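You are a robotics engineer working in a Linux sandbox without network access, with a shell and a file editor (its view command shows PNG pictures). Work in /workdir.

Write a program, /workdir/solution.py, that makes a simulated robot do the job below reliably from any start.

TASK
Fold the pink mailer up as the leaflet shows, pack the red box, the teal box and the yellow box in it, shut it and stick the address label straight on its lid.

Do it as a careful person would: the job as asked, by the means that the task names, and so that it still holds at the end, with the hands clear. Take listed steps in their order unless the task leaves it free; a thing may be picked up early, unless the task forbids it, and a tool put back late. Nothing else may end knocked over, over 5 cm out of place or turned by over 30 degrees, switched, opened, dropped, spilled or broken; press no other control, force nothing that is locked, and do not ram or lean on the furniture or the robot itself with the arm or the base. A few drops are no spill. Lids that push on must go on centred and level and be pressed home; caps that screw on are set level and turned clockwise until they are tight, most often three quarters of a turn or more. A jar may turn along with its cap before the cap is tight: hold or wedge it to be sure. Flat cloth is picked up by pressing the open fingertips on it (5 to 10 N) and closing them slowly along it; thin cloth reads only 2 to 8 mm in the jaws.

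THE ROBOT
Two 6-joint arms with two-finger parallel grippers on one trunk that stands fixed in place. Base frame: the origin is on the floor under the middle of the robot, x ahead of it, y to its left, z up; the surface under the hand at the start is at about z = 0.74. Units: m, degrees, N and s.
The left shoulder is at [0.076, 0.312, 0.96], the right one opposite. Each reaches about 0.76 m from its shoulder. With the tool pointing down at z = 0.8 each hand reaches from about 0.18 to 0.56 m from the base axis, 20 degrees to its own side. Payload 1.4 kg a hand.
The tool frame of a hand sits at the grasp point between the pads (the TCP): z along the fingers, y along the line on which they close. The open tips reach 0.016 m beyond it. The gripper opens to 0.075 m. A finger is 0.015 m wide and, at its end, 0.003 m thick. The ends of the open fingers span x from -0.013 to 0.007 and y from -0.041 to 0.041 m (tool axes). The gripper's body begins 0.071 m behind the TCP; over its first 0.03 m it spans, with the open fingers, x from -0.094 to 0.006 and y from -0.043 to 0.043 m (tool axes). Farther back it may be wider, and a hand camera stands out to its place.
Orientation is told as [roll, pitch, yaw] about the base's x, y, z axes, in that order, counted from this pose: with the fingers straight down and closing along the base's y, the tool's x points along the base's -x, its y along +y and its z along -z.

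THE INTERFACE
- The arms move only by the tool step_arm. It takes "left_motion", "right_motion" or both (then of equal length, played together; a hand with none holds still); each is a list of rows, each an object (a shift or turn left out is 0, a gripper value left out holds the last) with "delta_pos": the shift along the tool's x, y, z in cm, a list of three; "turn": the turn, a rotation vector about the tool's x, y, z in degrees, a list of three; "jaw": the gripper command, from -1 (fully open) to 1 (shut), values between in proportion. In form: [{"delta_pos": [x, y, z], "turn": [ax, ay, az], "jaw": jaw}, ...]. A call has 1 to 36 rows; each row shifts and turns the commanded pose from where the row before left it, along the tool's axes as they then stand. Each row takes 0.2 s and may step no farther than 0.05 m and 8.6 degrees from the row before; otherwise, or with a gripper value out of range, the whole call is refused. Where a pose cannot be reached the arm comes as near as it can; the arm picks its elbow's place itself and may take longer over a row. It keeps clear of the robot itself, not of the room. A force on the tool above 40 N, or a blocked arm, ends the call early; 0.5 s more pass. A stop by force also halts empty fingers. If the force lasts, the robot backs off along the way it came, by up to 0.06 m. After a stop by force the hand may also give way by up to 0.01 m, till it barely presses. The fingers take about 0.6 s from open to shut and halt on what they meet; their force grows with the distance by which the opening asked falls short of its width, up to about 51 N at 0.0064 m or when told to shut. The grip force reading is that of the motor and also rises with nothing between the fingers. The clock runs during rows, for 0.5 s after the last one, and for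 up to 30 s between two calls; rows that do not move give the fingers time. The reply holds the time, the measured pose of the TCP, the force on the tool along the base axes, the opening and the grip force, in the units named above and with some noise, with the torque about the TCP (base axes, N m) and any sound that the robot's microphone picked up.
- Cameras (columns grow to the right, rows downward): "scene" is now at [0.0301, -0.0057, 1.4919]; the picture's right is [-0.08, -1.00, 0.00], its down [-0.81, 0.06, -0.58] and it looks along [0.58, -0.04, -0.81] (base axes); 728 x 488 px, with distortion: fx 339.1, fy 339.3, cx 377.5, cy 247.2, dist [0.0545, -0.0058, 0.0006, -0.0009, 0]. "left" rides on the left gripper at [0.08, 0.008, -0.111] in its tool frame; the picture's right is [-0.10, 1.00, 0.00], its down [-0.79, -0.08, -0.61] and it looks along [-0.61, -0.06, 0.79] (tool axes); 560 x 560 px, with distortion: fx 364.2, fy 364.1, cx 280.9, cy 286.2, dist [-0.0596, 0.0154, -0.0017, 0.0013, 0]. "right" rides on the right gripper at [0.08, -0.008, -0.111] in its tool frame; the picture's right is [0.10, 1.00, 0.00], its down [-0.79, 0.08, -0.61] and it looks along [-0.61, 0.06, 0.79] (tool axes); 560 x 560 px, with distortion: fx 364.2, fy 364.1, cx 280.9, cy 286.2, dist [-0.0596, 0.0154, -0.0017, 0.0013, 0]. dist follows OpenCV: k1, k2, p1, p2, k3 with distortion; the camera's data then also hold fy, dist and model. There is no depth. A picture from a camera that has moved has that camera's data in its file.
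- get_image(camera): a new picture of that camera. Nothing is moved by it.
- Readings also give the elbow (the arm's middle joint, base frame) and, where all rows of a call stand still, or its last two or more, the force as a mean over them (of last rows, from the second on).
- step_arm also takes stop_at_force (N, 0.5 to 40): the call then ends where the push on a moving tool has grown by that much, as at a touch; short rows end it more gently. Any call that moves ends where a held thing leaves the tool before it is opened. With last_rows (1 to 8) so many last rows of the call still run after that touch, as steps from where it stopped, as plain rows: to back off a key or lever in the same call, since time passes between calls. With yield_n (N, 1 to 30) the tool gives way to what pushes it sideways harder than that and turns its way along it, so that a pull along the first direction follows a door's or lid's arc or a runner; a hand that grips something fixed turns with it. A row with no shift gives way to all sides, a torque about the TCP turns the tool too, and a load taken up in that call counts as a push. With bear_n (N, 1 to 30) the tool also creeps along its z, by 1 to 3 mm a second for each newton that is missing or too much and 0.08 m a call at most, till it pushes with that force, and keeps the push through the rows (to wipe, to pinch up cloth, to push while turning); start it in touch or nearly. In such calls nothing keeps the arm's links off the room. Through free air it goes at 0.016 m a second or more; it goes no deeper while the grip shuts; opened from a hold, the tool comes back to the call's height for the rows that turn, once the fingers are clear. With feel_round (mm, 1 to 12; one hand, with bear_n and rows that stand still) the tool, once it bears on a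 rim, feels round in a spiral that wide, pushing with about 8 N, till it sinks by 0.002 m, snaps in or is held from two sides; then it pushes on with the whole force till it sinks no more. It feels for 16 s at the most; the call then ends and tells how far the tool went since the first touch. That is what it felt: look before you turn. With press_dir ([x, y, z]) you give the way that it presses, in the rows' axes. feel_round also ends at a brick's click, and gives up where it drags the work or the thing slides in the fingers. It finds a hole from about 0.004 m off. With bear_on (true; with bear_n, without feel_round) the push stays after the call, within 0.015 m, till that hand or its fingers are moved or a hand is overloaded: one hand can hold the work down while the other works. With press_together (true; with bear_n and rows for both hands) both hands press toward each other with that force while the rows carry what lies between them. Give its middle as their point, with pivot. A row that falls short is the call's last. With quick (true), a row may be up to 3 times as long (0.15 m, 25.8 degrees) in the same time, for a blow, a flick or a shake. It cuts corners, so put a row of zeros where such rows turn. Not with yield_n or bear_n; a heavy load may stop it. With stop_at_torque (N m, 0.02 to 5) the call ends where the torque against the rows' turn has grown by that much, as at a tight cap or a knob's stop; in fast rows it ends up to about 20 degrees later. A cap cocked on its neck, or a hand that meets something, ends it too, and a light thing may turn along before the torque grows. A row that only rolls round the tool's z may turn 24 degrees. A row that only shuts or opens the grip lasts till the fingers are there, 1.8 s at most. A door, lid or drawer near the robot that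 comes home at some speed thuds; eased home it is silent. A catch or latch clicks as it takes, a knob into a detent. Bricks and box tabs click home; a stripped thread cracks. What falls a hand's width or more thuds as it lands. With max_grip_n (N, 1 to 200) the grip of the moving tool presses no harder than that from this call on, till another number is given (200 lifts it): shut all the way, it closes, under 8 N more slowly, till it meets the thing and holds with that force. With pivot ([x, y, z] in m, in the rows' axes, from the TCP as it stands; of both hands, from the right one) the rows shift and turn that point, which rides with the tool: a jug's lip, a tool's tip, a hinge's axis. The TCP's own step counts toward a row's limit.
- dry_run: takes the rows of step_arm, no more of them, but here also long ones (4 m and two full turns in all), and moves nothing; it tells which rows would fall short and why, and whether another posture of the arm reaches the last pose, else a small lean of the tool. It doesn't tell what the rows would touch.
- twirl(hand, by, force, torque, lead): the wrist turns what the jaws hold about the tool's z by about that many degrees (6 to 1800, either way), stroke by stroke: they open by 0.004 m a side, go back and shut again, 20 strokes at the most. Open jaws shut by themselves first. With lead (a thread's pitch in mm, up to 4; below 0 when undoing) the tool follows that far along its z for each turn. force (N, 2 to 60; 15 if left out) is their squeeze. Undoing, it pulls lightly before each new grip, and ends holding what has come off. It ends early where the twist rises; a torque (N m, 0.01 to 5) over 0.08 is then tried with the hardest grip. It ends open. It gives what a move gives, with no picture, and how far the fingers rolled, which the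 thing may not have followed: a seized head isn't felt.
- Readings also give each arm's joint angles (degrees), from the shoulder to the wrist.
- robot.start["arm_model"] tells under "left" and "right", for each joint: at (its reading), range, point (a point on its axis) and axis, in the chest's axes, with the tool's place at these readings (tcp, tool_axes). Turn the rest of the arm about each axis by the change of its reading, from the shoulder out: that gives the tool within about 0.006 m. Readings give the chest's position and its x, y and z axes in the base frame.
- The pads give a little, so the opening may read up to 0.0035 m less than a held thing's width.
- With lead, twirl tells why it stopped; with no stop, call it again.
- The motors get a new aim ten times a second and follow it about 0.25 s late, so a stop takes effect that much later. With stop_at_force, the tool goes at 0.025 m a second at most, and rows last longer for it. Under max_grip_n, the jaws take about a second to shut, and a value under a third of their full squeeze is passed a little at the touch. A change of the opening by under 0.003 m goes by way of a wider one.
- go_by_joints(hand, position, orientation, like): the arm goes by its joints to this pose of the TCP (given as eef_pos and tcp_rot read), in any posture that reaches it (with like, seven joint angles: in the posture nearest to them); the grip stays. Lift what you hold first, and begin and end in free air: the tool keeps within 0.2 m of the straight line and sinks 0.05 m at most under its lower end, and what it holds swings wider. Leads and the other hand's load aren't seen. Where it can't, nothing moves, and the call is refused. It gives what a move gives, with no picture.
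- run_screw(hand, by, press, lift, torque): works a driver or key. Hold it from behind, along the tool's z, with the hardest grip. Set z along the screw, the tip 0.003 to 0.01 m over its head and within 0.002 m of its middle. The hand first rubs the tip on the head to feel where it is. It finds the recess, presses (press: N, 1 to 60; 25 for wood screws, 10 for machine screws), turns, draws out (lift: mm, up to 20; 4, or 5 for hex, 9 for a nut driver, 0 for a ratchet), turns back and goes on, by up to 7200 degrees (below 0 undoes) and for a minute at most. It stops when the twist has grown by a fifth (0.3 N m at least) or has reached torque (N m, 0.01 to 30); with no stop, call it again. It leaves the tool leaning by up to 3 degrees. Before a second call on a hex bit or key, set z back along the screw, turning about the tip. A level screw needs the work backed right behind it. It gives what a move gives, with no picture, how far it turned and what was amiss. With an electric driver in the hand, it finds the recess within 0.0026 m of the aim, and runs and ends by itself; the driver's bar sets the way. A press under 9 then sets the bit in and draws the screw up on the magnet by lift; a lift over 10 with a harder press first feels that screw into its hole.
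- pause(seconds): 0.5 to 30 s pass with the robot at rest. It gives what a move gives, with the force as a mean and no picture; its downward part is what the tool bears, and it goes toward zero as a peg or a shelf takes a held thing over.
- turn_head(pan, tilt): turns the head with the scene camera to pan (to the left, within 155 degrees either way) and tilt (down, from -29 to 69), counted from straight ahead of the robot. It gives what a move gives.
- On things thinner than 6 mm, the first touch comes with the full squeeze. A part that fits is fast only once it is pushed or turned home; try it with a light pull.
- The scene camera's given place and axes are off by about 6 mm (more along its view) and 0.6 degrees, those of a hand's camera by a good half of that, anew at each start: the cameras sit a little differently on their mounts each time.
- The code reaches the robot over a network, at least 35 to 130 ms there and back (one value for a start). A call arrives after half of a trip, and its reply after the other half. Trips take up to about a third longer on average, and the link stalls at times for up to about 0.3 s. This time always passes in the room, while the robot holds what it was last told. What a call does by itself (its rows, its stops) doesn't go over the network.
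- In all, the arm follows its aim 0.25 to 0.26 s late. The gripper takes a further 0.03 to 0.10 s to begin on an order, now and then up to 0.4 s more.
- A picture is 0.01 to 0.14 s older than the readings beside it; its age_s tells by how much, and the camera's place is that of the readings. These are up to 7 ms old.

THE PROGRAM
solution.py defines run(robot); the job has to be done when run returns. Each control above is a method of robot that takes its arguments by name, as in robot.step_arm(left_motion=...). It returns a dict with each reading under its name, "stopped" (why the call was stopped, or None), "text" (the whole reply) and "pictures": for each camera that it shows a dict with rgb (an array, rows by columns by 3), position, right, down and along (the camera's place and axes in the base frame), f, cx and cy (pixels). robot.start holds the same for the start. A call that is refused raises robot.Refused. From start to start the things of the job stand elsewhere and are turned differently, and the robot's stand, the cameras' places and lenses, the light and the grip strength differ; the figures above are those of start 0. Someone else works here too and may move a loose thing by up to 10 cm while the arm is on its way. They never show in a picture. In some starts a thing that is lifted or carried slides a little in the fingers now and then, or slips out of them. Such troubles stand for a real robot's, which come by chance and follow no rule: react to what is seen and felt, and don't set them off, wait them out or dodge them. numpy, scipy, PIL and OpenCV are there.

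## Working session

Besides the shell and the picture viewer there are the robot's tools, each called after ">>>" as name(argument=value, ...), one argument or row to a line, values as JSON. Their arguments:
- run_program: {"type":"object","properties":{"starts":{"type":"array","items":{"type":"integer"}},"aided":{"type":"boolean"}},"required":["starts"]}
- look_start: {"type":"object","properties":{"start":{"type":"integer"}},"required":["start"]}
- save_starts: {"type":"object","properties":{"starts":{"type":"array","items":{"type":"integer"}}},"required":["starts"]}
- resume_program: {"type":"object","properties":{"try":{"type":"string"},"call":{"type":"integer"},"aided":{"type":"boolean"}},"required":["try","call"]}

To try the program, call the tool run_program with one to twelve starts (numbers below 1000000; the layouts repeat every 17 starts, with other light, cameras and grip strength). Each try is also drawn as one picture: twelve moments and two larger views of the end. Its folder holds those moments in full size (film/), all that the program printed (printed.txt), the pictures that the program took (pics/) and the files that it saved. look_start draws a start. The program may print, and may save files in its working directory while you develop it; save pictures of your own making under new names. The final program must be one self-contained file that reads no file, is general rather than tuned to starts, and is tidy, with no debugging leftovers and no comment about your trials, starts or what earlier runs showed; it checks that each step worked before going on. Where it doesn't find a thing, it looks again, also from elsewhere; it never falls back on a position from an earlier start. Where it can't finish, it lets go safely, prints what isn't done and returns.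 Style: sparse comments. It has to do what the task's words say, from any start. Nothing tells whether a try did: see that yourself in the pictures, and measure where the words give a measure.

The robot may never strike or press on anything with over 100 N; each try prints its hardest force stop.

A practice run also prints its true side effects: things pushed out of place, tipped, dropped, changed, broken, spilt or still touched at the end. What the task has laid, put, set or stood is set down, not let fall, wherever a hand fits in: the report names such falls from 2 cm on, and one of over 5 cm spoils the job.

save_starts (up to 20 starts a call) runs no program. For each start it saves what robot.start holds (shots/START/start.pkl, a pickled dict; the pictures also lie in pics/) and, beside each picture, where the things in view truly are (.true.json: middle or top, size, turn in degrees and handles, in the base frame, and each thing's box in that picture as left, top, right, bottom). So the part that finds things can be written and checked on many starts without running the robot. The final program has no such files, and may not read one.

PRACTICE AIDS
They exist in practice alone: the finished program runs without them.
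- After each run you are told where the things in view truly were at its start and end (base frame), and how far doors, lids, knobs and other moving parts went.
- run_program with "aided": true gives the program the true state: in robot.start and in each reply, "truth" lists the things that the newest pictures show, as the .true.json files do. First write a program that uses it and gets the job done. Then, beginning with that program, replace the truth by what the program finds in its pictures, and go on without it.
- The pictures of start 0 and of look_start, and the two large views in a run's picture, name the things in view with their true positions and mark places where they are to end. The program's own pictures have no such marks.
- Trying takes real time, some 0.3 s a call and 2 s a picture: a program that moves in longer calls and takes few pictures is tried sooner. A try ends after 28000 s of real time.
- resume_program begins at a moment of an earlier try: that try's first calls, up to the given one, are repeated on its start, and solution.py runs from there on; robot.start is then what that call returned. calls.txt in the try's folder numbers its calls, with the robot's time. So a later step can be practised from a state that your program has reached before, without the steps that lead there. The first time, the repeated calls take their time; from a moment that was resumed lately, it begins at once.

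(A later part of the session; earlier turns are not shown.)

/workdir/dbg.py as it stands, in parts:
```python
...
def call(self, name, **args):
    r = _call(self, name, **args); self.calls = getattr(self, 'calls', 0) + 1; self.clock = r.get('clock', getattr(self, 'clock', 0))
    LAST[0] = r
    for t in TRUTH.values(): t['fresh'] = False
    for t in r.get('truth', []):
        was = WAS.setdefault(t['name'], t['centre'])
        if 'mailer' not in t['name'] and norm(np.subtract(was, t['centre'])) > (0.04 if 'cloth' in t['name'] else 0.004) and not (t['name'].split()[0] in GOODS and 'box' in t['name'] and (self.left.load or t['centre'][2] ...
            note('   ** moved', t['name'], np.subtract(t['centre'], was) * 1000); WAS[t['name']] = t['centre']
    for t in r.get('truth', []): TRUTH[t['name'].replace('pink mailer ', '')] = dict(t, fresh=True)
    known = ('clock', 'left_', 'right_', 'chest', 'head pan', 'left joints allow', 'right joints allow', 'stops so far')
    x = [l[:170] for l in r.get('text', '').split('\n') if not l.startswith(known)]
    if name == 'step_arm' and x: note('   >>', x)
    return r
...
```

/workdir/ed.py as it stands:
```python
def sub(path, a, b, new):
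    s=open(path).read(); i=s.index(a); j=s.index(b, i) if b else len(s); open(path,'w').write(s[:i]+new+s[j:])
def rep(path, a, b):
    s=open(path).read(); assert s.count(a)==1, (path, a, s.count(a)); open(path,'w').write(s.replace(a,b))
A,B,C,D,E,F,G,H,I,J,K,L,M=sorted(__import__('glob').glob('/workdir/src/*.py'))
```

>>> run_program(
  starts=[0,3,7,11,14],
  aided=true,
)

```text
start 0: the program crashed; ended at 1 s after 1 calls; force stops 0; side effects: none; picture: runs/086_start0/film.png
truly, at the start (base frame, m): pink mailer middle [0.481, -0.059, 0.741], turned -115.0 degrees; red box middle [0.594, 0.277, 0.759], turned -89.0 degrees; pink mailer inside top [0.485, -0.061, 0.742], turned -115.0 degrees; teal box middle [0.509, 0.276, 0.76], turned -89.0 degrees; yellow box middle [0.424, 0.275, 0.759], turned -89.0 degrees; address label middle [0.445, -0.393, 0.815], turned -78.0 degrees; pink mailer right front ear middle [0.356, -0.125, 0.741], turned to -0.0 degrees (shut 90.0, open 0.0); pink mailer front wall middle [0.403, -0.022, 0.741], turned to 0.0 degrees (shut 90.0, open 0.0); pink mailer right outer wall middle [0.429, -0.169, 0.741], turned to -0.0 degrees (shut 90.0, open 0.0); pink mailer right wall top middle [0.415, -0.2, 0.741], turned to 0.0 degrees (shut 90.0, open 0.0); pink mailer right inner wall middle [0.401, -0.229, 0.741], turned to 0.0 degrees (shut 90.0, open 0.0); pink mailer right back ear middle [0.51, -0.198, 0.741], turned to 0.0 degrees (shut 90.0, open 0.0); pink mailer left front ear middle [0.452, 0.08, 0.741], turned to -0.0 degrees (shut 90.0, open 0.0); pink mailer back wall middle [0.56, -0.096, 0.741], turned to -0.0 degrees (shut 90.0, open 0.0); pink mailer left outer wall middle [0.533, 0.051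, 0.741], turned to -0.0 degrees (shut 90.0, open 0.0); pink mailer left wall top middle [0.548, 0.081, 0.741], turned to 0.0 degrees (shut 90.0, open 0.0)
truly, at the end (base frame, m): pink mailer middle [0.481, -0.059, 0.741], turned -115.0 degrees; red box middle [0.594, 0.277, 0.759], turned -89.0 degrees; pink mailer inside top [0.485, -0.061, 0.742], turned -115.0 degrees; teal box middle [0.509, 0.276, 0.76], turned -89.0 degrees; yellow box middle [0.424, 0.275, 0.759], turned -89.0 degrees; address label middle [0.445, -0.393, 0.815], turned -78.0 degrees; pink mailer right front ear middle [0.356, -0.125, 0.741], turned to -0.0 degrees (shut 90.0, open 0.0); pink mailer front wall middle [0.403, -0.022, 0.741], turned to 0.0 degrees (shut 90.0, open 0.0); pink mailer right outer wall middle [0.429, -0.169, 0.741], turned to -0.0 degrees (shut 90.0, open 0.0); pink mailer right wall top middle [0.415, -0.2, 0.741], turned to 0.0 degrees (shut 90.0, open 0.0); pink mailer right inner wall middle [0.401, -0.229, 0.741], turned to 0.0 degrees (shut 90.0, open 0.0); pink mailer right back ear middle [0.51, -0.198, 0.741], turned to 0.0 degrees (shut 90.0, open 0.0); pink mailer left front ear middle [0.452, 0.08, 0.741], turned to -0.0 degrees (shut 90.0, open 0.0); pink mailer back wall middle [0.56, -0.096, 0.741], turned to -0.0 degrees (shut 90.0, open 0.0); pink mailer left outer wall middle [0.533, 0.051, 0.741], turned to -0.0 degrees (shut 90.0, open 0.0); pink mailer left wall top middle [0.548, 0.081, 0.741], turned to 0.0 degrees (shut 90.0, open 0.0)
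truly, parts that move: pink mailer right front ear turns from 90 (shut) to 0 (open) degrees: -0 at the start, -0 to -0 on the way, -0 at the end; pink mailer front wall turns from 90 (shut) to 0 (open) degrees: 0 at the start, 0 to 0 on the way, 0 at the end; pink mailer right outer wall turns from 90 (shut) to 0 (open) degrees: -0 at the start, -0 to -0 on the way, -0 at the end; pink mailer right wall top turns from 90 (shut) to 0 (open) degrees: 0 at the start, 0 to 0 on the way, 0 at the end; pink mailer right inner wall turns from 90 (shut) to 0 (open) degrees: 0 at the start, 0 to 0 on the way, 0 at the end; pink mailer right back ear turns from 90 (shut) to 0 (open) degrees: 0 at the start, 0 to 0 on the way, 0 at the end; pink mailer left front ear turns from 90 (shut) to 0 (open) degrees: -0 at the start, -0 to -0 on the way, -0 at the end; pink mailer back wall turns from 90 (shut) to 0 (open) degrees: -0 at the start, -0 to -0 on the way, -0 at the end
Traceback (most recent call last):
  File "solution.py", line 1892, in run
    left = work(rig)
  File "solution.py", line 1811, in work
    act(rig, *args)
    ~~~^^^^^^^^^^^^
  File "solution.py", line 1766, in prepare
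    rig.call('turn_head', pan=0, tilt=60)
    ~~~~~~~~^^^^^^^^^^^^^^^^^^^^^^^^^^^^^
  File "solution.py", line 1853, in call
    was = WAS.setdefault(t['name'], t['centre'])
                                    ~^^^^^^^^^^
KeyError: 'centre'

start 3: the program crashed; ended at 1 s after 1 calls; force stops 0; side effects: none; picture: runs/086_start3/film.png
truly, at the start (base frame, m): pink mailer middle [0.494, -0.256, 0.741], turned 24.0 degrees; red box middle [0.354, 0.074, 0.759], turned 111.0 degrees; pink mailer inside top [0.493, -0.252, 0.742], turned 24.0 degrees; teal box middle [0.433, 0.105, 0.76], turned 111.0 degrees; yellow box middle [0.512, 0.136, 0.759], turned 111.0 degrees; address label middle [0.422, -0.557, 0.815], turned -69.0 degrees; pink mailer left inner wall middle [0.322, -0.332, 0.741], turned to 0.0 degrees (shut 90.0, open 0.0); pink mailer left wall top middle [0.352, -0.319, 0.741], turned to 0.0 degrees (shut 90.0, open 0.0); pink mailer left outer wall middle [0.383, -0.305, 0.741], turned to -0.0 degrees (shut 90.0, open 0.0); pink mailer left back ear middle [0.356, -0.224, 0.741], turned to 0.0 degrees (shut 90.0, open 0.0); pink mailer left front ear middle [0.425, -0.38, 0.741], turned to -0.0 degrees (shut 90.0, open 0.0); pink mailer left lid wing middle [0.327, -0.139, 0.741], turned to 0.0 degrees (shut 90.0, open 0.0); pink mailer back wall middle [0.459, -0.176, 0.741], turned to -0.0 degrees (shut 90.0, open 0.0); pink mailer tuck flap middle [0.391, -0.022, 0.741], turned to -0.0 degrees (shut 90.0, open 0.0); pink mailer front wall middle [0.529, -0.335, 0.741], turned to 0.0 degrees (shut 90.0, open 0.0); purple gift board middle [0.433, 0.105, 0.745], turned 111.0 degrees
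truly, at the end (base frame, m): pink mailer middle [0.494, -0.256, 0.741], turned 24.0 degrees; red box middle [0.354, 0.074, 0.759], turned 111.0 degrees; pink mailer inside top [0.493, -0.252, 0.742], turned 24.0 degrees; teal box middle [0.433, 0.105, 0.76], turned 111.0 degrees; yellow box middle [0.512, 0.136, 0.759], turned 111.0 degrees; address label middle [0.422, -0.557, 0.815], turned -69.0 degrees; pink mailer left inner wall middle [0.322, -0.332, 0.741], turned to 0.0 degrees (shut 90.0, open 0.0); pink mailer left wall top middle [0.352, -0.319, 0.741], turned to 0.0 degrees (shut 90.0, open 0.0); pink mailer left outer wall middle [0.383, -0.305, 0.741], turned to -0.0 degrees (shut 90.0, open 0.0); pink mailer left back ear middle [0.356, -0.224, 0.741], turned to 0.0 degrees (shut 90.0, open 0.0); pink mailer left front ear middle [0.425, -0.38, 0.741], turned to -0.0 degrees (shut 90.0, open 0.0); pink mailer left lid wing middle [0.327, -0.139, 0.741], turned to 0.0 degrees (shut 90.0, open 0.0); pink mailer back wall middle [0.459, -0.176, 0.741], turned to -0.0 degrees (shut 90.0, open 0.0); pink mailer tuck flap middle [0.391, -0.022, 0.741], turned to -0.0 degrees (shut 90.0, open 0.0); pink mailer front wall middle [0.529, -0.335, 0.741], turned to 0.0 degrees (shut 90.0, open 0.0); purple gift board middle [0.433, 0.105, 0.745], turned 111.0 degrees
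truly, parts that move: pink mailer left inner wall turns from 90 (shut) to 0 (open) degrees: 0 at the start, 0 to 0 on the way, 0 at the end; pink mailer left wall top turns from 90 (shut) to 0 (open) degrees: 0 at the start, 0 to 0 on the way, 0 at the end; pink mailer left outer wall turns from 90 (shut) to 0 (open) degrees: -0 at the start, -0 to -0 on the way, -0 at the end; pink mailer left back ear turns from 90 (shut) to 0 (open) degrees: 0 at the start, 0 to 0 on the way, 0 at the end; pink mailer left front ear turns from 90 (shut) to 0 (open) degrees: -0 at the start, -0 to -0 on the way, -0 at the end; pink mailer left lid wing turns from 90 (shut) to 0 (open) degrees: 0 at the start, 0 to 0 on the way, 0 at the end; pink mailer back wall turns from 90 (shut) to 0 (open) degrees: -0 at the start, -0 to -0 on the way, -0 at the end; pink mailer tuck flap turns from 90 (shut) to 0 (open) degrees: -0 at the start, -0 to -0 on the way, -0 at the end
Traceback (most recent call last):
  File "solution.py", line 1892, in run
    left = work(rig)
  File "solution.py", line 1811, in work
    act(rig, *args)
    ~~~^^^^^^^^^^^^
  File "solution.py", line 1766, in prepare
    rig.call('turn_head', pan=0, tilt=60)
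    ~~~~~~~~^^^^^^^^^^^^^^^^^^^^^^^^^^^^^
  File "solution.py", line 1853, in call
    was = WAS.setdefault(t['name'], t['centre'])
                                    ~^^^^^^^^^^
KeyError: 'centre'

start 7: the program crashed; ended at 1 s after 1 calls; force stops 0; side effects: none; picture: runs/086_start7/film.png
truly, at the start (base frame, m): pink mailer middle [0.344, -0.25, 0.741], turned -111.0 degrees; red box middle [0.529, 0.121, 0.759], turned -91.0 degrees; pink mailer inside top [0.348, -0.251, 0.742], turned -111.0 degrees; teal box middle [0.444, 0.123, 0.76], turned -91.0 degrees; yellow box middle [0.359, 0.125, 0.759], turned -91.0 degrees; address label middle [0.365, -0.507, 0.815], turned -122.0 degrees; pink mailer right outer wall middle [0.3, -0.364, 0.741], turned to -0.0 degrees (shut 90.0, open 0.0); pink mailer back wall middle [0.425, -0.281, 0.741], turned to -0.0 degrees (shut 90.0, open 0.0); pink mailer front wall middle [0.263, -0.219, 0.741], turned to 0.0 degrees (shut 90.0, open 0.0); pink mailer right back ear middle [0.383, -0.386, 0.741], turned to 0.0 degrees (shut 90.0, open 0.0); pink mailer right front ear middle [0.223, -0.325, 0.741], turned to -0.0 degrees (shut 90.0, open 0.0); pink mailer right wall top middle [0.288, -0.395, 0.741], turned to 0.0 degrees (shut 90.0, open 0.0); pink mailer right inner wall middle [0.276, -0.425, 0.741], turned to 0.0 degrees (shut 90.0, open 0.0); pink mailer left outer wall middle [0.388, -0.136, 0.741], turned to -0.0 degrees (shut 90.0, open 0.0); pink mailer left back ear middle [0.464, -0.175, 0.741], turned to 0.0 degrees (shut 90.0, open 0.0); pink mailer lid middle [0.505, -0.312, 0.741], turned to -0.0 degrees (shut 90.0, open 0.0)
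truly, at the end (base frame, m): pink mailer middle [0.344, -0.25, 0.741], turned -111.0 degrees; red box middle [0.529, 0.121, 0.759], turned -91.0 degrees; pink mailer inside top [0.348, -0.251, 0.742], turned -111.0 degrees; teal box middle [0.444, 0.123, 0.76], turned -91.0 degrees; yellow box middle [0.359, 0.125, 0.759], turned -91.0 degrees; address label middle [0.365, -0.507, 0.815], turned -122.0 degrees; pink mailer right outer wall middle [0.3, -0.364, 0.741], turned to -0.0 degrees (shut 90.0, open 0.0); pink mailer back wall middle [0.425, -0.281, 0.741], turned to -0.0 degrees (shut 90.0, open 0.0); pink mailer front wall middle [0.263, -0.219, 0.741], turned to 0.0 degrees (shut 90.0, open 0.0); pink mailer right back ear middle [0.383, -0.386, 0.741], turned to 0.0 degrees (shut 90.0, open 0.0); pink mailer right front ear middle [0.223, -0.325, 0.741], turned to -0.0 degrees (shut 90.0, open 0.0); pink mailer right wall top middle [0.288, -0.395, 0.741], turned to 0.0 degrees (shut 90.0, open 0.0); pink mailer right inner wall middle [0.276, -0.425, 0.741], turned to 0.0 degrees (shut 90.0, open 0.0); pink mailer left outer wall middle [0.388, -0.136, 0.741], turned to -0.0 degrees (shut 90.0, open 0.0); pink mailer left back ear middle [0.464, -0.175, 0.741], turned to 0.0 degrees (shut 90.0, open 0.0); pink mailer lid middle [0.505, -0.312, 0.741], turned to -0.0 degrees (shut 90.0, open 0.0)
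truly, parts that move: pink mailer right outer wall turns from 90 (shut) to 0 (open) degrees: -0 at the start, -0 to -0 on the way, -0 at the end; pink mailer back wall turns from 90 (shut) to 0 (open) degrees: -0 at the start, -0 to -0 on the way, -0 at the end; pink mailer front wall turns from 90 (shut) to 0 (open) degrees: 0 at the start, 0 to 0 on the way, 0 at the end; pink mailer right back ear turns from 90 (shut) to 0 (open) degrees: 0 at the start, 0 to 0 on the way, 0 at the end; pink mailer right front ear turns from 90 (shut) to 0 (open) degrees: -0 at the start, -0 to -0 on the way, -0 at the end; pink mailer right wall top turns from 90 (shut) to 0 (open) degrees: 0 at the start, 0 to 0 on the way, 0 at the end; pink mailer right inner wall turns from 90 (shut) to 0 (open) degrees: 0 at the start, 0 to 0 on the way, 0 at the end; pink mailer left outer wall turns from 90 (shut) to 0 (open) degrees: -0 at the start, -0 to -0 on the way, -0 at the end
Traceback (most recent call last):
  File "solution.py", line 1892, in run
    left = work(rig)
  File "solution.py", line 1811, in work
    act(rig, *args)
    ~~~^^^^^^^^^^^^
  File "solution.py", line 1766, in prepare
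    rig.call('turn_head', pan=0, tilt=60)
    ~~~~~~~~^^^^^^^^^^^^^^^^^^^^^^^^^^^^^
  File "solution.py", line 1853, in call
    was = WAS.setdefault(t['name'], t['centre'])
                                    ~^^^^^^^^^^
KeyError: 'centre'

start 11: the program crashed; ended at 1 s after 1 calls; force stops 0; side effects: none; picture: runs/086_start11/film.png
truly, at the start (base frame, m): pink mailer middle [0.423, 0.003, 0.741], turned -123.0 degrees; red box middle [0.363, 0.278, 0.759], turned 95.0 degrees; pink mailer inside top [0.426, 0.001, 0.742], turned -123.0 degrees; teal box middle [0.447, 0.285, 0.76], turned 95.0 degrees; yellow box middle [0.532, 0.292, 0.759], turned 95.0 degrees; address label middle [0.436, -0.399, 0.815], turned -88.0 degrees; pink mailer right front ear middle [0.289, -0.045, 0.741], turned to -0.0 degrees (shut 90.0, open 0.0); pink mailer right wall top middle [0.337, -0.127, 0.741], turned to 0.0 degrees (shut 90.0, open 0.0); pink mailer right outer wall middle [0.356, -0.099, 0.741], turned to -0.0 degrees (shut 90.0, open 0.0); pink mailer right inner wall middle [0.319, -0.154, 0.741], turned to 0.0 degrees (shut 90.0, open 0.0); pink mailer front wall middle [0.351, 0.051, 0.741], turned to 0.0 degrees (shut 90.0, open 0.0); pink mailer right back ear middle [0.432, -0.139, 0.741], turned to 0.0 degrees (shut 90.0, open 0.0); pink mailer back wall middle [0.496, -0.045, 0.741], turned to -0.0 degrees (shut 90.0, open 0.0); pink mailer left front ear middle [0.414, 0.144, 0.741], turned to -0.0 degrees (shut 90.0, open 0.0); pink mailer right lid wing middle [0.51, -0.181, 0.741], turned to 0.0 degrees (shut 90.0, open 0.0); pink mailer left outer wall middle [0.49, 0.105, 0.741], turned to -0.0 degrees (shut 90.0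, open 0.0)
truly, at the end (base frame, m): pink mailer middle [0.423, 0.003, 0.741], turned -123.0 degrees; red box middle [0.363, 0.278, 0.759], turned 95.0 degrees; pink mailer inside top [0.426, 0.001, 0.742], turned -123.0 degrees; teal box middle [0.447, 0.285, 0.76], turned 95.0 degrees; yellow box middle [0.532, 0.292, 0.759], turned 95.0 degrees; address label middle [0.436, -0.399, 0.815], turned -88.0 degrees; pink mailer right front ear middle [0.289, -0.045, 0.741], turned to -0.0 degrees (shut 90.0, open 0.0); pink mailer right wall top middle [0.337, -0.127, 0.741], turned to 0.0 degrees (shut 90.0, open 0.0); pink mailer right outer wall middle [0.356, -0.099, 0.741], turned to -0.0 degrees (shut 90.0, open 0.0); pink mailer right inner wall middle [0.319, -0.154, 0.741], turned to 0.0 degrees (shut 90.0, open 0.0); pink mailer front wall middle [0.351, 0.051, 0.741], turned to 0.0 degrees (shut 90.0, open 0.0); pink mailer right back ear middle [0.432, -0.139, 0.741], turned to 0.0 degrees (shut 90.0, open 0.0); pink mailer back wall middle [0.496, -0.045, 0.741], turned to -0.0 degrees (shut 90.0, open 0.0); pink mailer left front ear middle [0.414, 0.144, 0.741], turned to -0.0 degrees (shut 90.0, open 0.0); pink mailer right lid wing middle [0.51, -0.181, 0.741], turned to 0.0 degrees (shut 90.0, open 0.0); pink mailer left outer wall middle [0.49, 0.105, 0.741], turned to -0.0 degrees (shut 90.0, open 0.0)
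truly, parts that move: pink mailer right front ear turns from 90 (shut) to 0 (open) degrees: -0 at the start, -0 to -0 on the way, -0 at the end; pink mailer right wall top turns from 90 (shut) to 0 (open) degrees: 0 at the start, 0 to 0 on the way, 0 at the end; pink mailer right outer wall turns from 90 (shut) to 0 (open) degrees: -0 at the start, -0 to -0 on the way, -0 at the end; pink mailer right inner wall turns from 90 (shut) to 0 (open) degrees: 0 at the start, 0 to 0 on the way, 0 at the end; pink mailer front wall turns from 90 (shut) to 0 (open) degrees: 0 at the start, 0 to 0 on the way, 0 at the end; pink mailer right back ear turns from 90 (shut) to 0 (open) degrees: 0 at the start, 0 to 0 on the way, 0 at the end; pink mailer back wall turns from 90 (shut) to 0 (open) degrees: -0 at the start, -0 to -0 on the way, -0 at the end; pink mailer left front ear turns from 90 (shut) to 0 (open) degrees: -0 at the start, -0 to -0 on the way, -0 at the end
Traceback (most recent call last):
  File "solution.py", line 1892, in run
    left = work(rig)
  File "solution.py", line 1811, in work
    act(rig, *args)
    ~~~^^^^^^^^^^^^
  File "solution.py", line 1766, in prepare
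    rig.call('turn_head', pan=0, tilt=60)
    ~~~~~~~~^^^^^^^^^^^^^^^^^^^^^^^^^^^^^
  File "solution.py", line 1853, in call
    was = WAS.setdefault(t['name'], t['centre'])
                                    ~^^^^^^^^^^
KeyError: 'centre'

start 14: the program crashed; ended at 1 s after 1 calls; force stops 0; side effects: none; picture: runs/086_start14/film.png
truly, at the start (base frame, m): pink mailer middle [0.376, -0.178, 0.741], turned -88.0 degrees; red box middle [0.366, 0.179, 0.759], turned -167.0 degrees; pink mailer inside top [0.38, -0.178, 0.742], turned -88.0 degrees; teal box middle [0.347, 0.261, 0.76], turned -167.0 degrees; yellow box middle [0.327, 0.344, 0.759], turned -167.0 degrees; address label middle [0.404, -0.51, 0.815], turned -96.0 degrees; pink mailer left inner wall middle [0.368, 0.01, 0.741], turned to 0.0 degrees (shut 90.0, open 0.0); pink mailer front wall middle [0.289, -0.182, 0.741], turned to 0.0 degrees (shut 90.0, open 0.0); pink mailer left wall top middle [0.369, -0.023, 0.741], turned to 0.0 degrees (shut 90.0, open 0.0); pink mailer left front ear middle [0.286, -0.069, 0.741], turned to -0.0 degrees (shut 90.0, open 0.0); pink mailer left outer wall middle [0.37, -0.056, 0.741], turned to -0.0 degrees (shut 90.0, open 0.0); purple gift board middle [0.347, 0.261, 0.745], turned -167.0 degrees; pink mailer right front ear middle [0.295, -0.295, 0.741], turned to -0.0 degrees (shut 90.0, open 0.0); pink mailer right outer wall middle [0.381, -0.3, 0.741], turned to -0.0 degrees (shut 90.0, open 0.0); pink mailer left back ear middle [0.456, -0.061, 0.741], turned to 0.0 degrees (shut 90.0, open 0.0); pink mailer back wall middle [0.463, -0.174, 0.741], turned to -0.0 degrees (shut 90.0, open 0.0)
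truly, at the end (base frame, m): pink mailer middle [0.376, -0.178, 0.741], turned -88.0 degrees; red box middle [0.366, 0.179, 0.759], turned -167.0 degrees; pink mailer inside top [0.38, -0.178, 0.742], turned -88.0 degrees; teal box middle [0.347, 0.261, 0.76], turned -167.0 degrees; yellow box middle [0.327, 0.344, 0.759], turned -167.0 degrees; address label middle [0.404, -0.51, 0.815], turned -96.0 degrees; pink mailer left inner wall middle [0.368, 0.01, 0.741], turned to 0.0 degrees (shut 90.0, open 0.0); pink mailer front wall middle [0.289, -0.182, 0.741], turned to 0.0 degrees (shut 90.0, open 0.0); pink mailer left wall top middle [0.369, -0.023, 0.741], turned to 0.0 degrees (shut 90.0, open 0.0); pink mailer left front ear middle [0.286, -0.069, 0.741], turned to -0.0 degrees (shut 90.0, open 0.0); pink mailer left outer wall middle [0.37, -0.056, 0.741], turned to -0.0 degrees (shut 90.0, open 0.0); purple gift board middle [0.347, 0.261, 0.745], turned -167.0 degrees; pink mailer right front ear middle [0.295, -0.295, 0.741], turned to -0.0 degrees (shut 90.0, open 0.0); pink mailer right outer wall middle [0.381, -0.3, 0.741], turned to -0.0 degrees (shut 90.0, open 0.0); pink mailer left back ear middle [0.456, -0.061, 0.741], turned to 0.0 degrees (shut 90.0, open 0.0); pink mailer back wall middle [0.463, -0.174, 0.741], turned to -0.0 degrees (shut 90.0, open 0.0)
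truly, parts that move: pink mailer left inner wall turns from 90 (shut) to 0 (open) degrees: 0 at the start, 0 to 0 on the way, 0 at the end; pink mailer front wall turns from 90 (shut) to 0 (open) degrees: 0 at the start, 0 to 0 on the way, 0 at the end; pink mailer left wall top turns from 90 (shut) to 0 (open) degrees: 0 at the start, 0 to 0 on the way, 0 at the end; pink mailer left front ear turns from 90 (shut) to 0 (open) degrees: -0 at the start, -0 to -0 on the way, -0 at the end; pink mailer left outer wall turns from 90 (shut) to 0 (open) degrees: -0 at the start, -0 to -0 on the way, -0 at the end; pink mailer right front ear turns from 90 (shut) to 0 (open) degrees: -0 at the start, -0 to -0 on the way, -0 at the end; pink mailer right outer wall turns from 90 (shut) to 0 (open) degrees: -0 at the start, -0 to -0 on the way, -0 at the end; pink mailer left back ear turns from 90 (shut) to 0 (open) degrees: 0 at the start, 0 to 0 on the way, 0 at the end
Traceback (most recent call last):
  File "solution.py", line 1892, in run
    left = work(rig)
  File "solution.py", line 1811, in work
    act(rig, *args)
    ~~~^^^^^^^^^^^^
  File "solution.py", line 1766, in prepare
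    rig.call('turn_head', pan=0, tilt=60)
    ~~~~~~~~^^^^^^^^^^^^^^^^^^^^^^^^^^^^^
  File "solution.py", line 1853, in call
    was = WAS.setdefault(t['name'], t['centre'])
                                    ~^^^^^^^^^^
KeyError: 'centre'
```

```bash
cd /workdir && python3 - <<'E'
from ed import *
rep('dbg.py',"""    for t in r.get('truth', []):
        was =""","""    for t in r.get('truth', []):
        if 'centre' not in t: continue
        was =""")
E
./mk
```

```text
undefined STATE in restore
unused ['LABEL', 'inner_finger', 'on_lid', 'sys']
twice {'Rig'}
06:56:45
```

>>> run_program(
  starts=[11],
  aided=true,
)

```text
start 11: the program ran to its end; ended at 677 s after 416 calls; force stops 0; side effects: none; picture: runs/087_start11/film.png
truly, at the start (base frame, m): pink mailer middle [0.423, 0.003, 0.741], turned -123.0 degrees; red box middle [0.363, 0.278, 0.759], turned 95.0 degrees; pink mailer inside top [0.426, 0.001, 0.742], turned -123.0 degrees; teal box middle [0.447, 0.285, 0.76], turned 95.0 degrees; yellow box middle [0.532, 0.292, 0.759], turned 95.0 degrees; address label middle [0.436, -0.399, 0.815], turned -88.0 degrees; pink mailer right front ear middle [0.289, -0.045, 0.741], turned to -0.0 degrees (shut 90.0, open 0.0); pink mailer right wall top middle [0.337, -0.127, 0.741], turned to 0.0 degrees (shut 90.0, open 0.0); pink mailer right outer wall middle [0.356, -0.099, 0.741], turned to -0.0 degrees (shut 90.0, open 0.0); pink mailer right inner wall middle [0.319, -0.154, 0.741], turned to 0.0 degrees (shut 90.0, open 0.0); pink mailer front wall middle [0.351, 0.051, 0.741], turned to 0.0 degrees (shut 90.0, open 0.0); pink mailer right back ear middle [0.432, -0.139, 0.741], turned to 0.0 degrees (shut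 90.0, open 0.0); pink mailer back wall middle [0.496, -0.045, 0.741], turned to -0.0 degrees (shut 90.0, open 0.0); pink mailer left front ear middle [0.414, 0.144, 0.741], turned to -0.0 degrees (shut 90.0, open 0.0); pink mailer right lid wing middle [0.51, -0.181, 0.741], turned to 0.0 degrees (shut 90.0, open 0.0); pink mailer left outer wall middle [0.49, 0.105, 0.741], turned to -0.0 degrees (shut 90.0, open 0.0)
truly, at the end (base frame, m): pink mailer middle [0.46, -0.031, 0.741], turned -106.0 degrees; red box middle [0.363, 0.278, 0.759], turned 95.0 degrees; pink mailer inside top [0.463, -0.032, 0.742], turned -106.0 degrees; teal box middle [0.447, 0.285, 0.76], turned 95.0 degrees; yellow box middle [0.532, 0.292, 0.759], turned 95.0 degrees; address label middle [0.436, -0.399, 0.815], turned -88.0 degrees; purple gift board middle [0.447, 0.285, 0.745], turned 95.0 degrees; label feeder middle [0.479, -0.398, 0.777], turned -88.0 degrees; pink mailer left front ear middle [0.441, 0.09, 0.772], turned to 26.1 degrees (shut 90.0, open 0.0); pink mailer left inner wall middle [0.511, 0.15, 0.745], turned to 1.1 degrees (shut 90.0, open 0.0); pink mailer right inner wall middle [0.411, -0.201, 0.767], turned to 1.1 degrees (shut 90.0, open 0.0); pink mailer left wall top middle [0.502, 0.119, 0.741], turned to 5.7 degrees (shut 90.0, open 0.0); pink mailer left outer wall middle [0.493, 0.087, 0.741], turned to 0.1 degrees (shut 90.0, open 0.0); pink mailer front wall middle [0.4, -0.014, 0.771], turned to 79.3 degrees (shut 90.0, open 0.0); pink mailer left lid wing middle [0.553, 0.053, 0.858], turned to -0.8 degrees (shut 90.0, open 0.0); pink mailer right wall top middle [0.418, -0.179, 0.743], turned to 44.4 degrees (shut 90.0, open 0.0)
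truly, parts that move: pink mailer right front ear turns from 90 (shut) to 0 (open) degrees: -0 at the start, -16.5 to 145.6 on the way, 73.7 at the end; pink mailer right wall top turns from 90 (shut) to 0 (open) degrees: 0 at the start, -0.2 to 85.4 on the way, 44.4 at the end; pink mailer right outer wall turns from 90 (shut) to 0 (open) degrees: -0 at the start, -2.1 to 14.7 on the way, 0.6 at the end; pink mailer right inner wall turns from 90 (shut) to 0 (open) degrees: 0 at the start, -0.1 to 14.5 on the way, 1.1 at the end; pink mailer front wall turns from 90 (shut) to 0 (open) degrees: 0 at the start, 0 to 147.5 on the way, 79.3 at the end; pink mailer right back ear turns from 90 (shut) to 0 (open) degrees: 0 at the start, -42.5 to 167.7 on the way, 83.4 at the end; pink mailer back wall turns from 90 (shut) to 0 (open) degrees: -0 at the start, -0.4 to 157.8 on the way, 85.1 at the end; pink mailer left front ear turns from 90 (shut) to 0 (open) degrees: -0 at the start, -16.5 to 158.7 on the way, 26.1 at the end
LEFT ['roll the right wall'] FW79 LFE26 LWT6 RWT44
```

```bash
cd /workdir; wc -l runs/087*/log.txt; cut -c1-170 runs/087*/log.txt | head -150
```

```text
263 runs/087_start11/log.txt
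-- find the mailer 
== find the mailer: call 3 t 4.2 view 1 M423,3,-33  
-- calibrate the left arm 
cal left 9
   look 13 s [-0.1 0 0] 297 1 | M423,3,-33 
== calibrate the left arm: call 25 t 32.1 view 13 M423,3,-33  
-- calibrate the right arm 
cal right 9
   look 25 s [0.1 0.1 0] 297 1 | M423,3,-33 
== calibrate the right arm: call 47 t 60.1 view 25 M423,3,-33  
-- raise the front edge 
goal [410 -40 -30] 4.11 16.35 12
drag [-25 175 0] [25 -175 0] 25
dragged  l c [-21 130 0] d [3 2 3] w 0 F [1 3 7] | M415,-29,-31 
   look 26 s [1 -2.6 0.2] 294 1 | M415,-29,-31 
   ways 5 20 6.85
   ways 3 0 9.84
   look 27 r [-0.7 -0.2 0.1] 67 0.89 | M415,-29,-31 
squeeze  r c [-83 -45 -1] d [-7 -1 -1] w 56 F [-2 0 24] | M413,-28,-31 
rolled   r c [-62 -45 0] d [2 2 -1] w 50.9 F [0 0 18] | M413,-27,-31 
   look 28 s [-8.8 2.5 -0.1] F1 292 1 | M406,-26,-31 
== raise the front edge: call 64 t 94.6 view 28 M406,-26,-31  
-- raise the front edge 1
   ways 13 20 9.1
   ways 3 0 12.37
   look 29 r [-0.6 -0.3 0.2] F0 67 0.87 | M406,-26,-31 
squeeze  r c [-83 -45 -1] d [-8 -1 -1] w 54.7 F [-2 1 24] | M404,-25,-31 
rolled   r c [-63 -45 0] d [2 3 -1] w 51.3 F [2 1 17] | M404,-25,-31 
   look 30 s [-1.9 1.7 -0.3] F1 294 1 | M403,-25,-31 
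== raise the front edge: call 74 t 114.8 view 30 M403,-25,-31  
-- raise the front edge 2
goal [410 -80 -30] 7.41 19.58 12
drag [-25 175 0] [25 -175 0] 25
dragged  l c [7 130 0] d [0 2 4] w 0 F [-1 3 6] | M410,-68,-31 
   look 31 s [2.5 -5.9 0] F1 293 1 | M410,-68,-31 
   ways 5 22 20.03
   ways 3 0 12.51
   look 32 r [-0.3 -0.3 0.2] F0 67 0.91 | M410,-68,-31 
squeeze  r c [-83 -45 -1] d [-7 -2 -1] w 58.1 F [-2 0 23] | M408,-67,-31 
rolled   r c [-60 -45 0] d [3 2 -1] w 50.9 F [-1 -3 17] | M408,-67,-31 FW8
   look 33 s [-10.5 1.8 -0.1] F6 290 1 | M399,-66,-31 
== raise the front edge: call 91 t 149.5 view 33 M399,-66,-31  
-- raise the front edge 3
   ways 13 22 17.16
   ways 3 0 11.72
   look 34 r [0 1 0] F7 68 0.86 | M399,-66,-31 
squeeze  r c [-83 -45 -1] d [-7 -4 -1] w 58.3 F [0 1 23] | M397,-65,-31 FW8
rolled   r c [-61 -45 0] d [2 -1 1] w 58.1 F [0 -3 17] | M397,-65,-31 FW50
   look 35 s [-6.1 2.7 -0.7] F15 295 1 | M393,-63,-31 FW20
== raise the front edge: call 101 t 170.8 view 35 M393,-63,-31 FW20 
-- fold the front wall 
   ways 13 22 17.16
   look 36 l [-1.1 1.2 0.5] F17 57 0.76 | M393,-63,-31 
press    r c [32 -55 0] d [0 -1 1] w 0 F [0 0 18] | M393,-63,-31 FW20
swing    l c [-102 55 25] d [1 -1 2] w 0 F [-2 0 -2] | M393,-63,-31 FW43
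swing    l c [-84 55 41] d [8 -1 4] w 0 F [-3 1 -2] | M393,-63,-32 FW70
swing    l c [-57 55 49] d [8 -1 3] w 0 F [-3 1 -1] | M394,-63,-32 FW99
swing    l c [-30 55 42] d [9 -1 1] w 0 F [-4 -1 0] | M394,-63,-32 FW131
swing    l c [-13 55 23] d [3 0 7] w 0 F [-6 1 10] | M394,-63,-32 FW148 LFE-16 RFE-16
back     l c [-106 55 90] d [2 -1 2] w 0 F [1 0 0] | M394,-63,-32 FW75 LFE-6 RFE-6
   look 37 s [0.6 -0.5 -0.8] LFE-4 RFE-6 F68 452 1 | M394,-63,-32 LFE-6 RFE-6
== fold the front wall: call 117 t 194.0 view 37 M394,-63,-32 LFE-6 RFE-6 
-- raise the tuck flap 
goal [395 40 -70] -99 15.01 8
carry left [-58 45 0] 1 (-4, 0, 100, (90, 0, 0), 0.05) 25
   look 38 l [-0.6 0.5 -0.1] LFE-5 RFE-6 F75 98 0.97 | M394,-63,-32 
clamp    l c [-58 45 32] d [0 0 0] w 1.3 F [0 -1 0] | M392,-62,-32 LFE-6 RFE-6
led      l c [-67 159 34] d [0 1 -1] w 1.3 F [3 -1 -1] | M396,41,-71 LFE-6 RFE-6
   look 39 s [0.8 1.1 -0.2] LFE-6 RFE-7 F74 271 0.92 | M396,41,-71 
   ways 2 7 15.22
   ways 2 0 29.87
   look 40 r [1.1 -0.5 -0.1] LFE-6 RFE-7 F74 75 0.99 | M396,41,-71 
squeeze  r c [249 -35 -1] d [3 0 0] w 60.7 F [1 0 24] | M396,39,-70 
squeeze  r c [249 -35 -1] d [5 1 0] w 55.4 F [5 1 23] | M396,39,-70 
squeeze  r c [249 -35 -1] d [6 1 0] w 50.6 F [4 0 23] | M396,40,-70 
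rolled   r c [230 -35 0] d [-2 2 3] w 50.6 F [1 -1 19] | M396,40,-70 TF41
   look 41 s [-2.2 -8.3 -0.3] LFE-6 RFE-8 F16 F74 268 0.91 | M395,32,-71 FW74 LFE-6 RFE-6
== raise the tuck flap: call 137 t 233.4 view 41 M395,32,-71 FW74 LFE-6 RFE-6 
-- fold the back wall 
   ways 2 7 15.4
   look 42 r [1.4 0.6 -0.4] LFE-5 RFE-8 F15 F74 115 0.87 | M395,32,-71 
press    l c [-12 55 0] d [1 3 3] w 0 F [-3 -3 16] | M394,29,-71 FW71 LFE-7 TF15
scoop    r c [222 -40 97] d [6 2 -2] w 36.2 F [1 2 -1] | M394,29,-71 BW13 FW71 LFE-7 LID11 TF27
clamp    r c [232 -40 91] d [1 2 0] w 1.1 F [1 -2 -1] | M394,29,-71 BW11 FW71 LFE-7 LID13 TF41
off      r c [177 -40 227] d [4 0 -4] w 30.1 F [0 -1 -2] | M394,29,-71 BW38 FW70 LFE-7 TF2
   look 43 s [-2.2 -2.6 0.2] LBE1 LFE-5 RBE-1 RFE-9 B38 F1 F70 LID2 200 0.89 | M394,29,-71 BW38 FW70 LFE-7 TF2
behind   r c [240 -40 14] d [0 0 0] w 0 F [1 1 -1] | M394,29,-71 BW38 FW70 LFE-7 TF2
up       r c [74 -40 44] d [4 0 -3] w 0 F [2 4 -2] | M394,29,-71 BW74 FW70 LFE-7 LID3
swing    r c [59 -40 49] d [-3 -2 -2] w 0 F [2 -1 -2] | M394,29,-71 BW90 FW70 LFE-7
swing    r c [47 -40 48] d [-3 -2 -2] w 0 F [2 -4 0] | M394,29,-71 BW105 FW70 LFE-7
swing    r c [25 -40 38] d [-1 -2 -1] w 0 F [3 -2 2] | M394,29,-71 BW130 FW70 LFE-7 LLW-3 LID-6
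bear     r c [22 -40 34] d [0 -2 0] w 0 F [3 -4 6] | M394,29,-71 BW134 FW70 LFE-7 LLW-6 LID-15
gone     l c [-152 55 110] d [1 1 -4] w 0 F [0 2 1] | M389,35,-68 BW138 FW62 LFE-6 TF2
over     r c [11 -40 16] d [5 -2 7] w 0 F [2 -2 10] | M389,36,-68 BW145 FW62 LFE-6 RBE-6 RFE-6 TF2
over     r c [9 -40 12] d [5 -3 9] w 0 F [2 0 13] | M389,36,-68 BW148 FW62 RBE-12 RFE-6 TF2
over     r c [9 -40 12] d [5 -3 8] w 0 F [1 -1 14] | M389,36,-68 BW150 FW62 LID-2 RBE-19 RFE-6 TF2
over     r c [9 -40 12] d [4 -3 6] w 0 F [1 -1 16] | M389,36,-68 BW152 FW62 LID-4 RBE-24 RFE-6
over     r c [9 -40 12] d [4 -3 4] w 0 F [2 -2 19] | M389,36,-68 BW155 FW62 LID-6 RBE-29 RFE-6
over     r c [9 -40 12] d [3 -3 4] w 0 F [0 -1 20] | M389,36,-68 BW156 FW62 LID-7 RBE-35 RFE-6 TF-2
over     r c [9 -40 12] d [3 -3 2] w 0 F [0 -1 20] | M389,36,-68 BW158 FW62 LID-9 RBE-42 RFE-6 TF-3
back     r c [176 -40 140] d [4 -2 -3] w 0 F [0 0 -1] | M390,41,-69 BW91 FW62 LFE-6 RBE-20
   look 44 s [-4.2 11.4 2] LBE-11 LFE-6 RBE-22 RFE-9 B93 F-0 F63 LID-2 236 0.9 | M390,41,-69 FW62 LFE-6 RFE-6
== fold the back wall: call 171 t 284.1 view 44 M390,41,-69 FW62 LFE-6 RFE-6 
-- fold the front wall 1
goal [440 -40 -80] -0.44 17.5 12
carry left [-58 -45 0] 1 (-4, 0, 100, (90, 0, 0), 0.05) 25
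   look 45 l [-4 -0.9 -0.1] LBE-11 LFE-6 RBE-20 RFE-7 B92 F-0 F64 LID-2 96 0.95 | M390,41,-69 
clamp    l c [-58 -45 32] d [10 3 4] w 1.4 F [-1 1 4] | M396,32,-69 BW84 LFE-6 RBE-20 RFE-6
led      l c [30 -11 34] d [-3 -1 3] w 1.4 F [-2 -1 1] | M441,-36,-81 BW84 LFE-6 RBE-20 RFE-6
   look 46 s [1.4 3.5 -0.7] LBE-13 LFE-6 RBE-20 RFE-6 B87 F-0 F72 LID-4 276 0.98 | M441,-36,-81 
   ways 5 22 14.7
   look 47 l [-1.7 -1.5 1.7] LBE-15 LFE-6 RBE-20 RFE-6 B84 F-0 F72 LID-5 63 0.52 | M440,-41,-78 
   look 48 s [-1.7 -3.7 3.1] LBE-13 LFE-6 RBE-20 RFE-7 B83 F-0 F74 LID-5 161 0.82 | M440,-41,-78 
press    r c [32 -55 0] d [2 -5 1] w 0 F [1 -2 16] | M441,-51,-75 BW72 FW74 LFE-6 RBE-11 RFE-6
swing    l c [-102 55 25] d [8 0 1] w 0 F [0 0 0] | M441,-51,-75 BW72 FW74 LFE-6 RBE-11 RFE-6
swing    l c [-82 55 42] d [15 -1 2] w 0 F [-1 -1 -1] | M441,-51,-75 BW72 FW74 LFE-6 RBE-11 RFE-6
swing    l c [-48 55 48] d [15 -2 6] w 0 F [-2 -2 -1] | M441,-51,-75 BW72 FW108 LFE-6 RBE-11 RFE-6
swing    l c [-20 55 34] d [11 -2 1] w 0 F [-2 -1 2] | M441,-51,-75 BW72 FW140 LBE-14 LFE-7 RBE-11 RFE-7
swing    l c [-13 55 23] d [7 -1 7] w 0 F [-3 -3 6] | M441,-52,-76 BW72 FW146 LBE-12 LFE-16 RBE-12 RFE-16
back     l c [-106 55 90] d [1 0 -2] w 0 F [2 2 -1] | M441,-52,-76 BW71 FW79 LFE-6 LID-2 RBE-12 RFE-6
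   look 49 s [3 -8.9 2.5] LBE-13 LFE-3 RBE-19 RFE-7 B75 F1 F79 LID-7 391 0.96 | M443,-51,-75 FW79 LID-2 RBE-12 RFE-6
== fold the front wall: call 196 t 326.1 view 49 M443,-51,-75 FW79 LID-2 RBE-12 RFE-6 
-- fold the left ears in 
goal [395 -80 0] -99 13.46 12
carry right [-58 -45 0] 1 (-4, 0, 100, (90, 0, 0), 0.05) 25
   look 50 r [0.1 0.4 0.3] LBE-13 LFE-6 RBE-19 RFE-6 B74 F1 F79 LID-6 100 0.93 | M443,-51,-75 
clamp    r c [-58 -45 32] d [-1 1 -2] w 1.3 F [0 2 -1] | M441,-49,-76 BW74 LFE-6 RBE-14 RFE-6
led      r c [46 -122 34] d [-4 3 -2] w 1.3 F [-1 1 0] | M395,-76,0/1 BW76 LFE-6 RBE-15 RFE-6
   look 51 s [0.2 4.6 0] LBE-14 LFE-6 RBE-17 RFE-6 B76 F2 F79 LID-3 340 1 | M395,-76,0 
   ways 0 6 13.36
   look 52 r [-2.7 1.2 0.2] LBE-14 LFE-6 RBE-16 RFE-6 B77 F2 F80 LID-5 84 0.84 | M395,-76,0 
clamp    r c [-58 -55 32] d [2 2 1] w 1.3 F [-1 0 5] | M394,-75,0 BW77 LFE-6 RBE-15 RFE-4
   look 53 l [4.1 -1.7 -0.1] LBE-17 LFE-6 RBE-15 RFE-6 B78 F2 F80 LID-2 115 0.81 | M394,-75,0 
ear      l c [38 54 7] d [0 -2 3] w 0 F [-1 1 2] | M394,-75,0 BW81 LBE165 LFE-6 RFE-4
back     l c [15 150 85] d [-1 0 0] w 0 F [0 0 -1] | M394,-75,0 LBE84 LFE-6 RFE-4
ear      l c [-35 57 34] d [-3 0 3] w 0 F [-2 3 0] | M395,-76,0 BW80 LBE84 LFE159 RBE-15 RFE-3
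back     l c [-28 125 100] d [-1 0 -1] w 0 F [1 -1 -1] | M395,-76,0 LBE84 LFE82 RFE-3
   look 54 s [-1.5 1.5 0.2] LBE83 LFE78 RBE-15 RFE-5 B80 F1 F80 LID-2 349 1 | M395,-76,0 LFE82 RFE-3
== fold the left ears in: call 220 t 378.4 view 54 M395,-76,0 LFE82 RFE-3 
-- fold the right ears in 
goal [455 -40 -10] -0.4 14.22 12
carry right [-58 -45 0] 1 (-4, 0, 100, (90, 0, 0), 0.05) 25
   look 55 r [-0.8 -5.2 0.1] LBE83 LFE78 RBE-15 RFE-4 B81 F1 F80 LID-2 75 0.85 | M395,-76,0 
clamp    r c [-58 -45 32] d [2 -2 0] w 1.3 F [-1 -1 2] | M394,-76,0 BW80 LFE82 RBE-15 RFE-4
led      r c [-4 5 34] d [-1 -1 0] w 1.3 F [-2 -1 1] | M453,-37,-10/1 BW80 LFE82 RBE-15 RFE-4
   look 56 s [-2 4.4 0.5] LBE84 LFE78 RBE-14 RFE-4 B80 F1 F80 LID-2 339 1 | M453,-37,-10 
   ways 1 2 14.07
   look 57 l [-3.2 -2.3 -0.3] LBE83 LFE78 RBE-14 RFE-4 B82 F1 F80 LID-4 68 0.87 | M453,-37,-10 
clamp    l c [-58 55 32] d [10 -3 9] w 1.4 F [3 -1 4] | M461,-44,-11/3 BW74 FW86 LBE83 LFE8 LOW2 RFE-4
!! route right 10.22
```

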